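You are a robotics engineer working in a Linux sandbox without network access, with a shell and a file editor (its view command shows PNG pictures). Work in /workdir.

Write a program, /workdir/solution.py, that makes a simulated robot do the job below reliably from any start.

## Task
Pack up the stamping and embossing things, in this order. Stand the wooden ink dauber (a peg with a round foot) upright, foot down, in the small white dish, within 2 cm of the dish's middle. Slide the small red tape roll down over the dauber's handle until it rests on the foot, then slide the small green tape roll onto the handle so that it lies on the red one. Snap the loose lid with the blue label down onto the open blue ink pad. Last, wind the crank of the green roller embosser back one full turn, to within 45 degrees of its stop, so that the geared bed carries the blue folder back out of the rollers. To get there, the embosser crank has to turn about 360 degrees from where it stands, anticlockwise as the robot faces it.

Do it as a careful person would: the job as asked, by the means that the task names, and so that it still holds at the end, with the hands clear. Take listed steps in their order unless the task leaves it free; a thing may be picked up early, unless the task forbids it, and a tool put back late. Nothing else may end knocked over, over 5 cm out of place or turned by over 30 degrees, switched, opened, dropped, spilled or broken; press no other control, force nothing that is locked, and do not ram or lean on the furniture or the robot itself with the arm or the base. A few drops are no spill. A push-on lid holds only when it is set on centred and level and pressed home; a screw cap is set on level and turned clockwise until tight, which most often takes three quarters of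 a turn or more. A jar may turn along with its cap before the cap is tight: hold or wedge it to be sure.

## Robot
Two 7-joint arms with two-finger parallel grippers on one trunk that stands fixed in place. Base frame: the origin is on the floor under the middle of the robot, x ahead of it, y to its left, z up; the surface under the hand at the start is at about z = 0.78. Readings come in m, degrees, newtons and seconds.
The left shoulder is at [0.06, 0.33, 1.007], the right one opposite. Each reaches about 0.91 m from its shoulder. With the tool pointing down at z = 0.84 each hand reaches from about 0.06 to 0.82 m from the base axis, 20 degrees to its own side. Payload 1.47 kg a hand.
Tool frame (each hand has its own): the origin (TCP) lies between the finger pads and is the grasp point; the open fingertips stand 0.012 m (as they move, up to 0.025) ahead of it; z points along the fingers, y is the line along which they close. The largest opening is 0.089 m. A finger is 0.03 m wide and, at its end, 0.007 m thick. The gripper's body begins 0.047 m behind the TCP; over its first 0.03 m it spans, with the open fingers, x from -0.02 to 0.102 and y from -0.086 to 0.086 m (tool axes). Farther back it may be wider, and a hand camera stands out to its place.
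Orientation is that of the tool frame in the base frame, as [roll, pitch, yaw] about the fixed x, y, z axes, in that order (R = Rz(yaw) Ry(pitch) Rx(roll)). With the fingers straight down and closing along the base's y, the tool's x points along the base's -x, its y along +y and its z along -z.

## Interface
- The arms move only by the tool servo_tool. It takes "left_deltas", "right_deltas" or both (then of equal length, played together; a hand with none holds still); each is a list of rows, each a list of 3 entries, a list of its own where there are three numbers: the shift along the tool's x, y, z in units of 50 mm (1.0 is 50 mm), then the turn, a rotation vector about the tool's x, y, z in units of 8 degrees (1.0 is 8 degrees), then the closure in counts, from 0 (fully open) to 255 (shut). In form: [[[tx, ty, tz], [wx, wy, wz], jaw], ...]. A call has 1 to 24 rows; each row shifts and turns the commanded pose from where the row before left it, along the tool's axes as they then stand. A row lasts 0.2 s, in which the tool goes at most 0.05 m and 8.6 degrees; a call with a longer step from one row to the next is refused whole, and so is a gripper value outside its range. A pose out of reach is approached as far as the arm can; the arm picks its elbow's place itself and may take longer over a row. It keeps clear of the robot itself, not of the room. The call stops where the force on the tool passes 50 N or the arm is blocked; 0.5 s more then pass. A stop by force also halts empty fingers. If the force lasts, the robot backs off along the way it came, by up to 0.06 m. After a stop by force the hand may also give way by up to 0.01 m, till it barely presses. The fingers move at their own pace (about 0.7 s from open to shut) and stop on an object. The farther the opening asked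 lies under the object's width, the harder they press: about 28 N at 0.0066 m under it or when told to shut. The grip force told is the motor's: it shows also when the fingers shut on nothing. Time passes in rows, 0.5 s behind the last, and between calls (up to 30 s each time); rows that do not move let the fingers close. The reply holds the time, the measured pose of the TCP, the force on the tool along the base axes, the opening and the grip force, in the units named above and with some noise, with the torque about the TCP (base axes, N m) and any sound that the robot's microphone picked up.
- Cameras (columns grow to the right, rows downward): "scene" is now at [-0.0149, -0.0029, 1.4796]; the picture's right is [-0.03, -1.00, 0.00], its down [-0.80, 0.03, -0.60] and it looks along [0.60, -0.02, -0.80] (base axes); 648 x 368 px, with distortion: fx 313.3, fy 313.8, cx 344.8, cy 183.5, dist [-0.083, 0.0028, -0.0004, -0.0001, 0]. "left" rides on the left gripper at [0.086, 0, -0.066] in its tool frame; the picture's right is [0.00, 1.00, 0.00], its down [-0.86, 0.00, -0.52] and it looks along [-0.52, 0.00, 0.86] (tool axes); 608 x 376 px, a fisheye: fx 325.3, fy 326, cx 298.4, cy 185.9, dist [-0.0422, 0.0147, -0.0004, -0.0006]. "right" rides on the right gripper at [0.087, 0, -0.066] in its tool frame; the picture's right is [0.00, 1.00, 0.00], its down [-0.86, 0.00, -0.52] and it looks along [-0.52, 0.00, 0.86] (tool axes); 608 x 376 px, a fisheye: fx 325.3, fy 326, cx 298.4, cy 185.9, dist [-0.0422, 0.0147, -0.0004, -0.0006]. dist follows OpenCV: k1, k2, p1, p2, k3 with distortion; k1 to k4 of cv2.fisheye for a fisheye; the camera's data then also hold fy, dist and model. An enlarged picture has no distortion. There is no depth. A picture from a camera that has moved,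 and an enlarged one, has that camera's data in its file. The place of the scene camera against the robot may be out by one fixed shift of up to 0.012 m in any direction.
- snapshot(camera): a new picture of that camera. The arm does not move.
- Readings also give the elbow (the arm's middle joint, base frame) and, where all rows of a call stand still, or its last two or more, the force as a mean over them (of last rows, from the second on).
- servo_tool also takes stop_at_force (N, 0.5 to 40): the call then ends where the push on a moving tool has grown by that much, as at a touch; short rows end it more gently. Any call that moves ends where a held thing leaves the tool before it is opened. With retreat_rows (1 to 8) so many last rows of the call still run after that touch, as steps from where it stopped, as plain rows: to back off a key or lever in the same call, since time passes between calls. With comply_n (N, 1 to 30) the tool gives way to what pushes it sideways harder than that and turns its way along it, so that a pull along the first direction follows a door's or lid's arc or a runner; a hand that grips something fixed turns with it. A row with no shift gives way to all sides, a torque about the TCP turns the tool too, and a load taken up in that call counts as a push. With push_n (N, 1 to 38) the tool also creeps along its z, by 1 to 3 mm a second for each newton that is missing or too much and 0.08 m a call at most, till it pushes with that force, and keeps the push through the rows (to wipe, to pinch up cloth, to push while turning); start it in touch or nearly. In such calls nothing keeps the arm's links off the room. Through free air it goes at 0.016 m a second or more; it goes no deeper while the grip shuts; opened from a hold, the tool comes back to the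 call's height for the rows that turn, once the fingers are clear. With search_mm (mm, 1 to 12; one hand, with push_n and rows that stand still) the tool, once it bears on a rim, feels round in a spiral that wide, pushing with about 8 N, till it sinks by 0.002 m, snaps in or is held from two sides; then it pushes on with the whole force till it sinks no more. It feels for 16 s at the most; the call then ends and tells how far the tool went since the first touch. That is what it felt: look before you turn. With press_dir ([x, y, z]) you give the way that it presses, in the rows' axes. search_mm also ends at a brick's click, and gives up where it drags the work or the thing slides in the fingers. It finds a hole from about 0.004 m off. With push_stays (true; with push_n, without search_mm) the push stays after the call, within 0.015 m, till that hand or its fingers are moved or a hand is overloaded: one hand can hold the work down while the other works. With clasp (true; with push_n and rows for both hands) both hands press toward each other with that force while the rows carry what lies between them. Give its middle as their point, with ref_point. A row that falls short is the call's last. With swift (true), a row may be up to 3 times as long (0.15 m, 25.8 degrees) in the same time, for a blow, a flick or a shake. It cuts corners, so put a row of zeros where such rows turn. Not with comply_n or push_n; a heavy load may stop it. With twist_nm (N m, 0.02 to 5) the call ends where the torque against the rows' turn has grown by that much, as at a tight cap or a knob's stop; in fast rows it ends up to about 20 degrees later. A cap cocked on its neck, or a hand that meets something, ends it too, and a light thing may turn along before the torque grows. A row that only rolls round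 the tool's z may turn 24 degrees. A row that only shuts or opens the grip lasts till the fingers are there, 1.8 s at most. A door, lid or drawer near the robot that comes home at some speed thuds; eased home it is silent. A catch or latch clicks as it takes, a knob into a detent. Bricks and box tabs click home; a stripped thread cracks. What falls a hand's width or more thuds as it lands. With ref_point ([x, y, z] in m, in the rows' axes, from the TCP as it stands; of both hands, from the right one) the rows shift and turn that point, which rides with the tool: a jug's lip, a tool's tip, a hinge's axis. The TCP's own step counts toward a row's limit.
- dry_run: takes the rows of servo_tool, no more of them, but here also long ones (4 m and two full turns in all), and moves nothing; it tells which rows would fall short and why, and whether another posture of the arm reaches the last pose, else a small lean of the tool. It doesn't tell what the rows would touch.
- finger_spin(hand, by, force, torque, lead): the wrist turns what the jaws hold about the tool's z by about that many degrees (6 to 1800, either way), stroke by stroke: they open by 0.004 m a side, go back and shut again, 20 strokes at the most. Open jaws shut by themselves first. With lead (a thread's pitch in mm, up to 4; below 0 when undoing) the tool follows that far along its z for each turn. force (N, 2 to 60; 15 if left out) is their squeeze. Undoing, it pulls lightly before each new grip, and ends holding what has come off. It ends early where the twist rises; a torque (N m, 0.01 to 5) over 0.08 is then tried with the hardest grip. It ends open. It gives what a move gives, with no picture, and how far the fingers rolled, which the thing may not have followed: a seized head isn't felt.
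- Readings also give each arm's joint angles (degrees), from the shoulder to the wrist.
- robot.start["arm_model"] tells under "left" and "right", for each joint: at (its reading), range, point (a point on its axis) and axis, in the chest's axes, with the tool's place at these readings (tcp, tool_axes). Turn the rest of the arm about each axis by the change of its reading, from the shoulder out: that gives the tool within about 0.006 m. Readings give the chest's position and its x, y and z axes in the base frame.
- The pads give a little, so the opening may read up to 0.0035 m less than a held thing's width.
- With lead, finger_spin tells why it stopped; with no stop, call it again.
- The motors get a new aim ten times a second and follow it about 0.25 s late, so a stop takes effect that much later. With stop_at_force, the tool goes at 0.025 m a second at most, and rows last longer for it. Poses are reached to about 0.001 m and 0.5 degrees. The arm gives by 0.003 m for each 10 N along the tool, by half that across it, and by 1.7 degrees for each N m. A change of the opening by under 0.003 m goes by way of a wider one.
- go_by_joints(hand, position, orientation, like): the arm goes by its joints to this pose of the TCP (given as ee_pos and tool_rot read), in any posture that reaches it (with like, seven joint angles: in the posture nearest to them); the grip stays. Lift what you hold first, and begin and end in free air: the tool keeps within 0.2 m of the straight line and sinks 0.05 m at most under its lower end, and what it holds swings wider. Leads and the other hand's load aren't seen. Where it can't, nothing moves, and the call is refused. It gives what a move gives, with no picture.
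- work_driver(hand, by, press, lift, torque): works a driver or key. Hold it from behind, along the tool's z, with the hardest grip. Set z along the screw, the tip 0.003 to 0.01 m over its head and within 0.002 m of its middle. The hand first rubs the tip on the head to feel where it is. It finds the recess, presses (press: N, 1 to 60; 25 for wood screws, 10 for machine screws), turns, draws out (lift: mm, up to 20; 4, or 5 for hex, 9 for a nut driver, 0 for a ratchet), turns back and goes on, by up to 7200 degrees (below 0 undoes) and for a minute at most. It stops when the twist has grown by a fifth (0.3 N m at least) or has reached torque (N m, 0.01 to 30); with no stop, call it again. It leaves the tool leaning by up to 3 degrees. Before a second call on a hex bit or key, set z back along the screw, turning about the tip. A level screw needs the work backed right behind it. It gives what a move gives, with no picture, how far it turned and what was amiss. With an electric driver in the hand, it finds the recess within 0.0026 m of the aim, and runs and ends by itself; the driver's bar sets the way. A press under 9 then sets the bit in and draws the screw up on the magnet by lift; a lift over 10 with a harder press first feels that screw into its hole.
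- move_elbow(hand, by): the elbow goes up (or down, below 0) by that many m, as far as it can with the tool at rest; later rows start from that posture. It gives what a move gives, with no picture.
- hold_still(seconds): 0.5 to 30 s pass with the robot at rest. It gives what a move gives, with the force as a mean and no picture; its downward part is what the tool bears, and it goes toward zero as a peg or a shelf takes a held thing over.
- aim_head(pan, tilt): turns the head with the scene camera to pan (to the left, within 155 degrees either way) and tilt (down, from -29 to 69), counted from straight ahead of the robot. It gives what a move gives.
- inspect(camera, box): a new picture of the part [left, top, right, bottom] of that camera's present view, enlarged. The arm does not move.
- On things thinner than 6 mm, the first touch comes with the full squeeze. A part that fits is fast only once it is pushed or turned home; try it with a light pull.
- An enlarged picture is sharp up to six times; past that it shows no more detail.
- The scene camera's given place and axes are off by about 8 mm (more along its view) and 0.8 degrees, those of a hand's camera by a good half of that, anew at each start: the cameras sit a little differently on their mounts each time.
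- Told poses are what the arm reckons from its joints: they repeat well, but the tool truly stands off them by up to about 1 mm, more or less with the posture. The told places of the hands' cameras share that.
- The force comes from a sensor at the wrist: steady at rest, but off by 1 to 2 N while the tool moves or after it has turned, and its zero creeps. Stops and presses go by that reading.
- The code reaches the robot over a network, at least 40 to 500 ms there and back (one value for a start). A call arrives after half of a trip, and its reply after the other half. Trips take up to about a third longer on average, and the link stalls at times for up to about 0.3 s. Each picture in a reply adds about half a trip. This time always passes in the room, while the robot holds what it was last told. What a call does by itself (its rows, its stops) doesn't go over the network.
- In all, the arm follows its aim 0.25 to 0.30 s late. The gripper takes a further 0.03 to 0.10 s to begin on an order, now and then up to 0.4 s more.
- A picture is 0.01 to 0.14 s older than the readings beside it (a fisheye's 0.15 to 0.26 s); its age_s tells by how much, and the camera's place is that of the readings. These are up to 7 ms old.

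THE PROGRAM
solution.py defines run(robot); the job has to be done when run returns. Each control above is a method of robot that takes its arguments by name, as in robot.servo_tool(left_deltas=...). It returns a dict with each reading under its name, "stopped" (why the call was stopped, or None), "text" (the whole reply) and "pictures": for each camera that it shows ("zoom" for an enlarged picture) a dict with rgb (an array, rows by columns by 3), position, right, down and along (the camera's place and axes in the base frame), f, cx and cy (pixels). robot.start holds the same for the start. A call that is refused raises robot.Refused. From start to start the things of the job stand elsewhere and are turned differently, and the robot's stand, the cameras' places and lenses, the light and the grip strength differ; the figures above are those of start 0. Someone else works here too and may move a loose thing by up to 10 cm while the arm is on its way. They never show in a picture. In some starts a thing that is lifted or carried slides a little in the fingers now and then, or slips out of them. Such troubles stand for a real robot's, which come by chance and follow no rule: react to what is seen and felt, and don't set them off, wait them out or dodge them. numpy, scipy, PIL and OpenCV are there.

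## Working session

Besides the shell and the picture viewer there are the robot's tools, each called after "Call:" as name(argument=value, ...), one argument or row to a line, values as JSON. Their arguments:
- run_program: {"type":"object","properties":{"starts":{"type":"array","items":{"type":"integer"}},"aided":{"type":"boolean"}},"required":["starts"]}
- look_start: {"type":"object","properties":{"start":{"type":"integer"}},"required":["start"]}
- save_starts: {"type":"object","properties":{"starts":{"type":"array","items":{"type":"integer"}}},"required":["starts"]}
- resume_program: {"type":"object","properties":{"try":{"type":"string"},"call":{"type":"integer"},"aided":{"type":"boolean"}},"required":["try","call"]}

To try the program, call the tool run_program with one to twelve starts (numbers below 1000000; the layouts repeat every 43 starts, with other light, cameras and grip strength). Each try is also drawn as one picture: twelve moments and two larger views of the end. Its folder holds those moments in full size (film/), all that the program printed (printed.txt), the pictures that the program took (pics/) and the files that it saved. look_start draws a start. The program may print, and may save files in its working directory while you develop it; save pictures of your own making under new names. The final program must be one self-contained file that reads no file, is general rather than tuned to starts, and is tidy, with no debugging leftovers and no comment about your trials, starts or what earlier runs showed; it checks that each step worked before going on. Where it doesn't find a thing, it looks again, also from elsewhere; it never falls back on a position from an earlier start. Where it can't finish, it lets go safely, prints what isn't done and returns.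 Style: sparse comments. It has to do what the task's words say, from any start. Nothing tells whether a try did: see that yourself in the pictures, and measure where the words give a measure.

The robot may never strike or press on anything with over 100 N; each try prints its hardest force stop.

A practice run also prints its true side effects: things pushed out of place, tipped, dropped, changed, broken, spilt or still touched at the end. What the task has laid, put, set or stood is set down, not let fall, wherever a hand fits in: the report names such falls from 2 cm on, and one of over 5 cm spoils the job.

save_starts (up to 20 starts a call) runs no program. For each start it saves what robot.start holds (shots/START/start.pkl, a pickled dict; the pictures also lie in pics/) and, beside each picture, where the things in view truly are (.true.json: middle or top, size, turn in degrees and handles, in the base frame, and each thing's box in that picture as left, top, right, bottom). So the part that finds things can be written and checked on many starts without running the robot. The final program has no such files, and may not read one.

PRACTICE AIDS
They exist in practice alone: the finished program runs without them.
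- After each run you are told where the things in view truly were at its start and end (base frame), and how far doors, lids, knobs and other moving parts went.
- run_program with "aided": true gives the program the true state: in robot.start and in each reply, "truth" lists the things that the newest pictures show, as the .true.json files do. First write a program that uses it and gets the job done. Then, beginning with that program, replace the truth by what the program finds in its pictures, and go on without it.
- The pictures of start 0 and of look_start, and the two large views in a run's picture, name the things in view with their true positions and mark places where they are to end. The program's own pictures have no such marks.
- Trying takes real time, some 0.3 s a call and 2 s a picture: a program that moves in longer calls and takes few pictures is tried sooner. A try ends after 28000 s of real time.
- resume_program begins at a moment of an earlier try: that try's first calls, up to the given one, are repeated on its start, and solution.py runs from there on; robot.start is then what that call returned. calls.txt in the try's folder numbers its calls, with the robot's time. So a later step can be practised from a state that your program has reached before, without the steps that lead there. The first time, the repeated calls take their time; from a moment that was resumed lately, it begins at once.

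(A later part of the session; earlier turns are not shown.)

View /tmp/sheet10083.png

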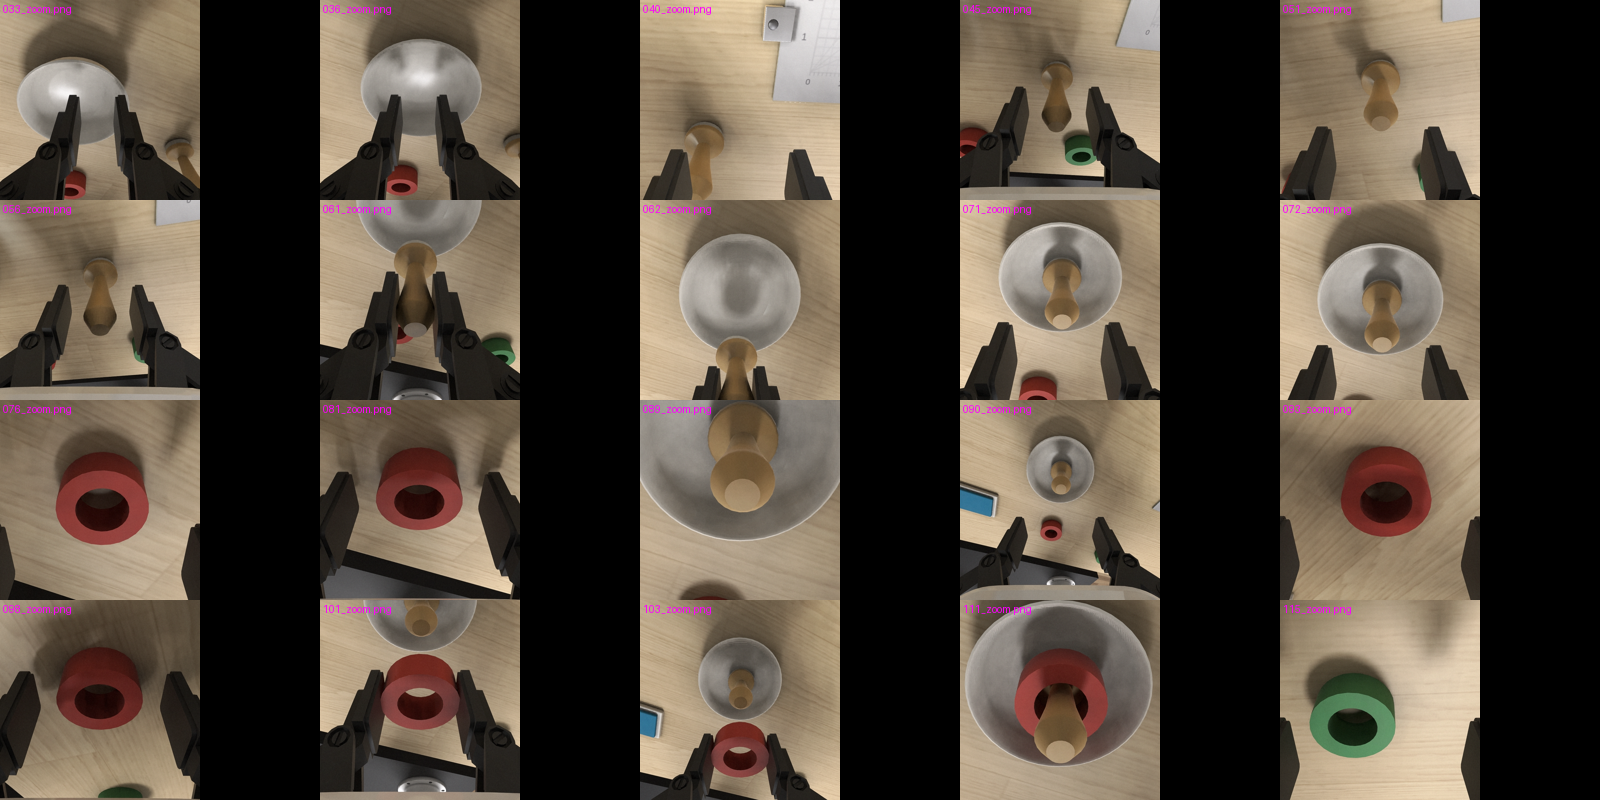

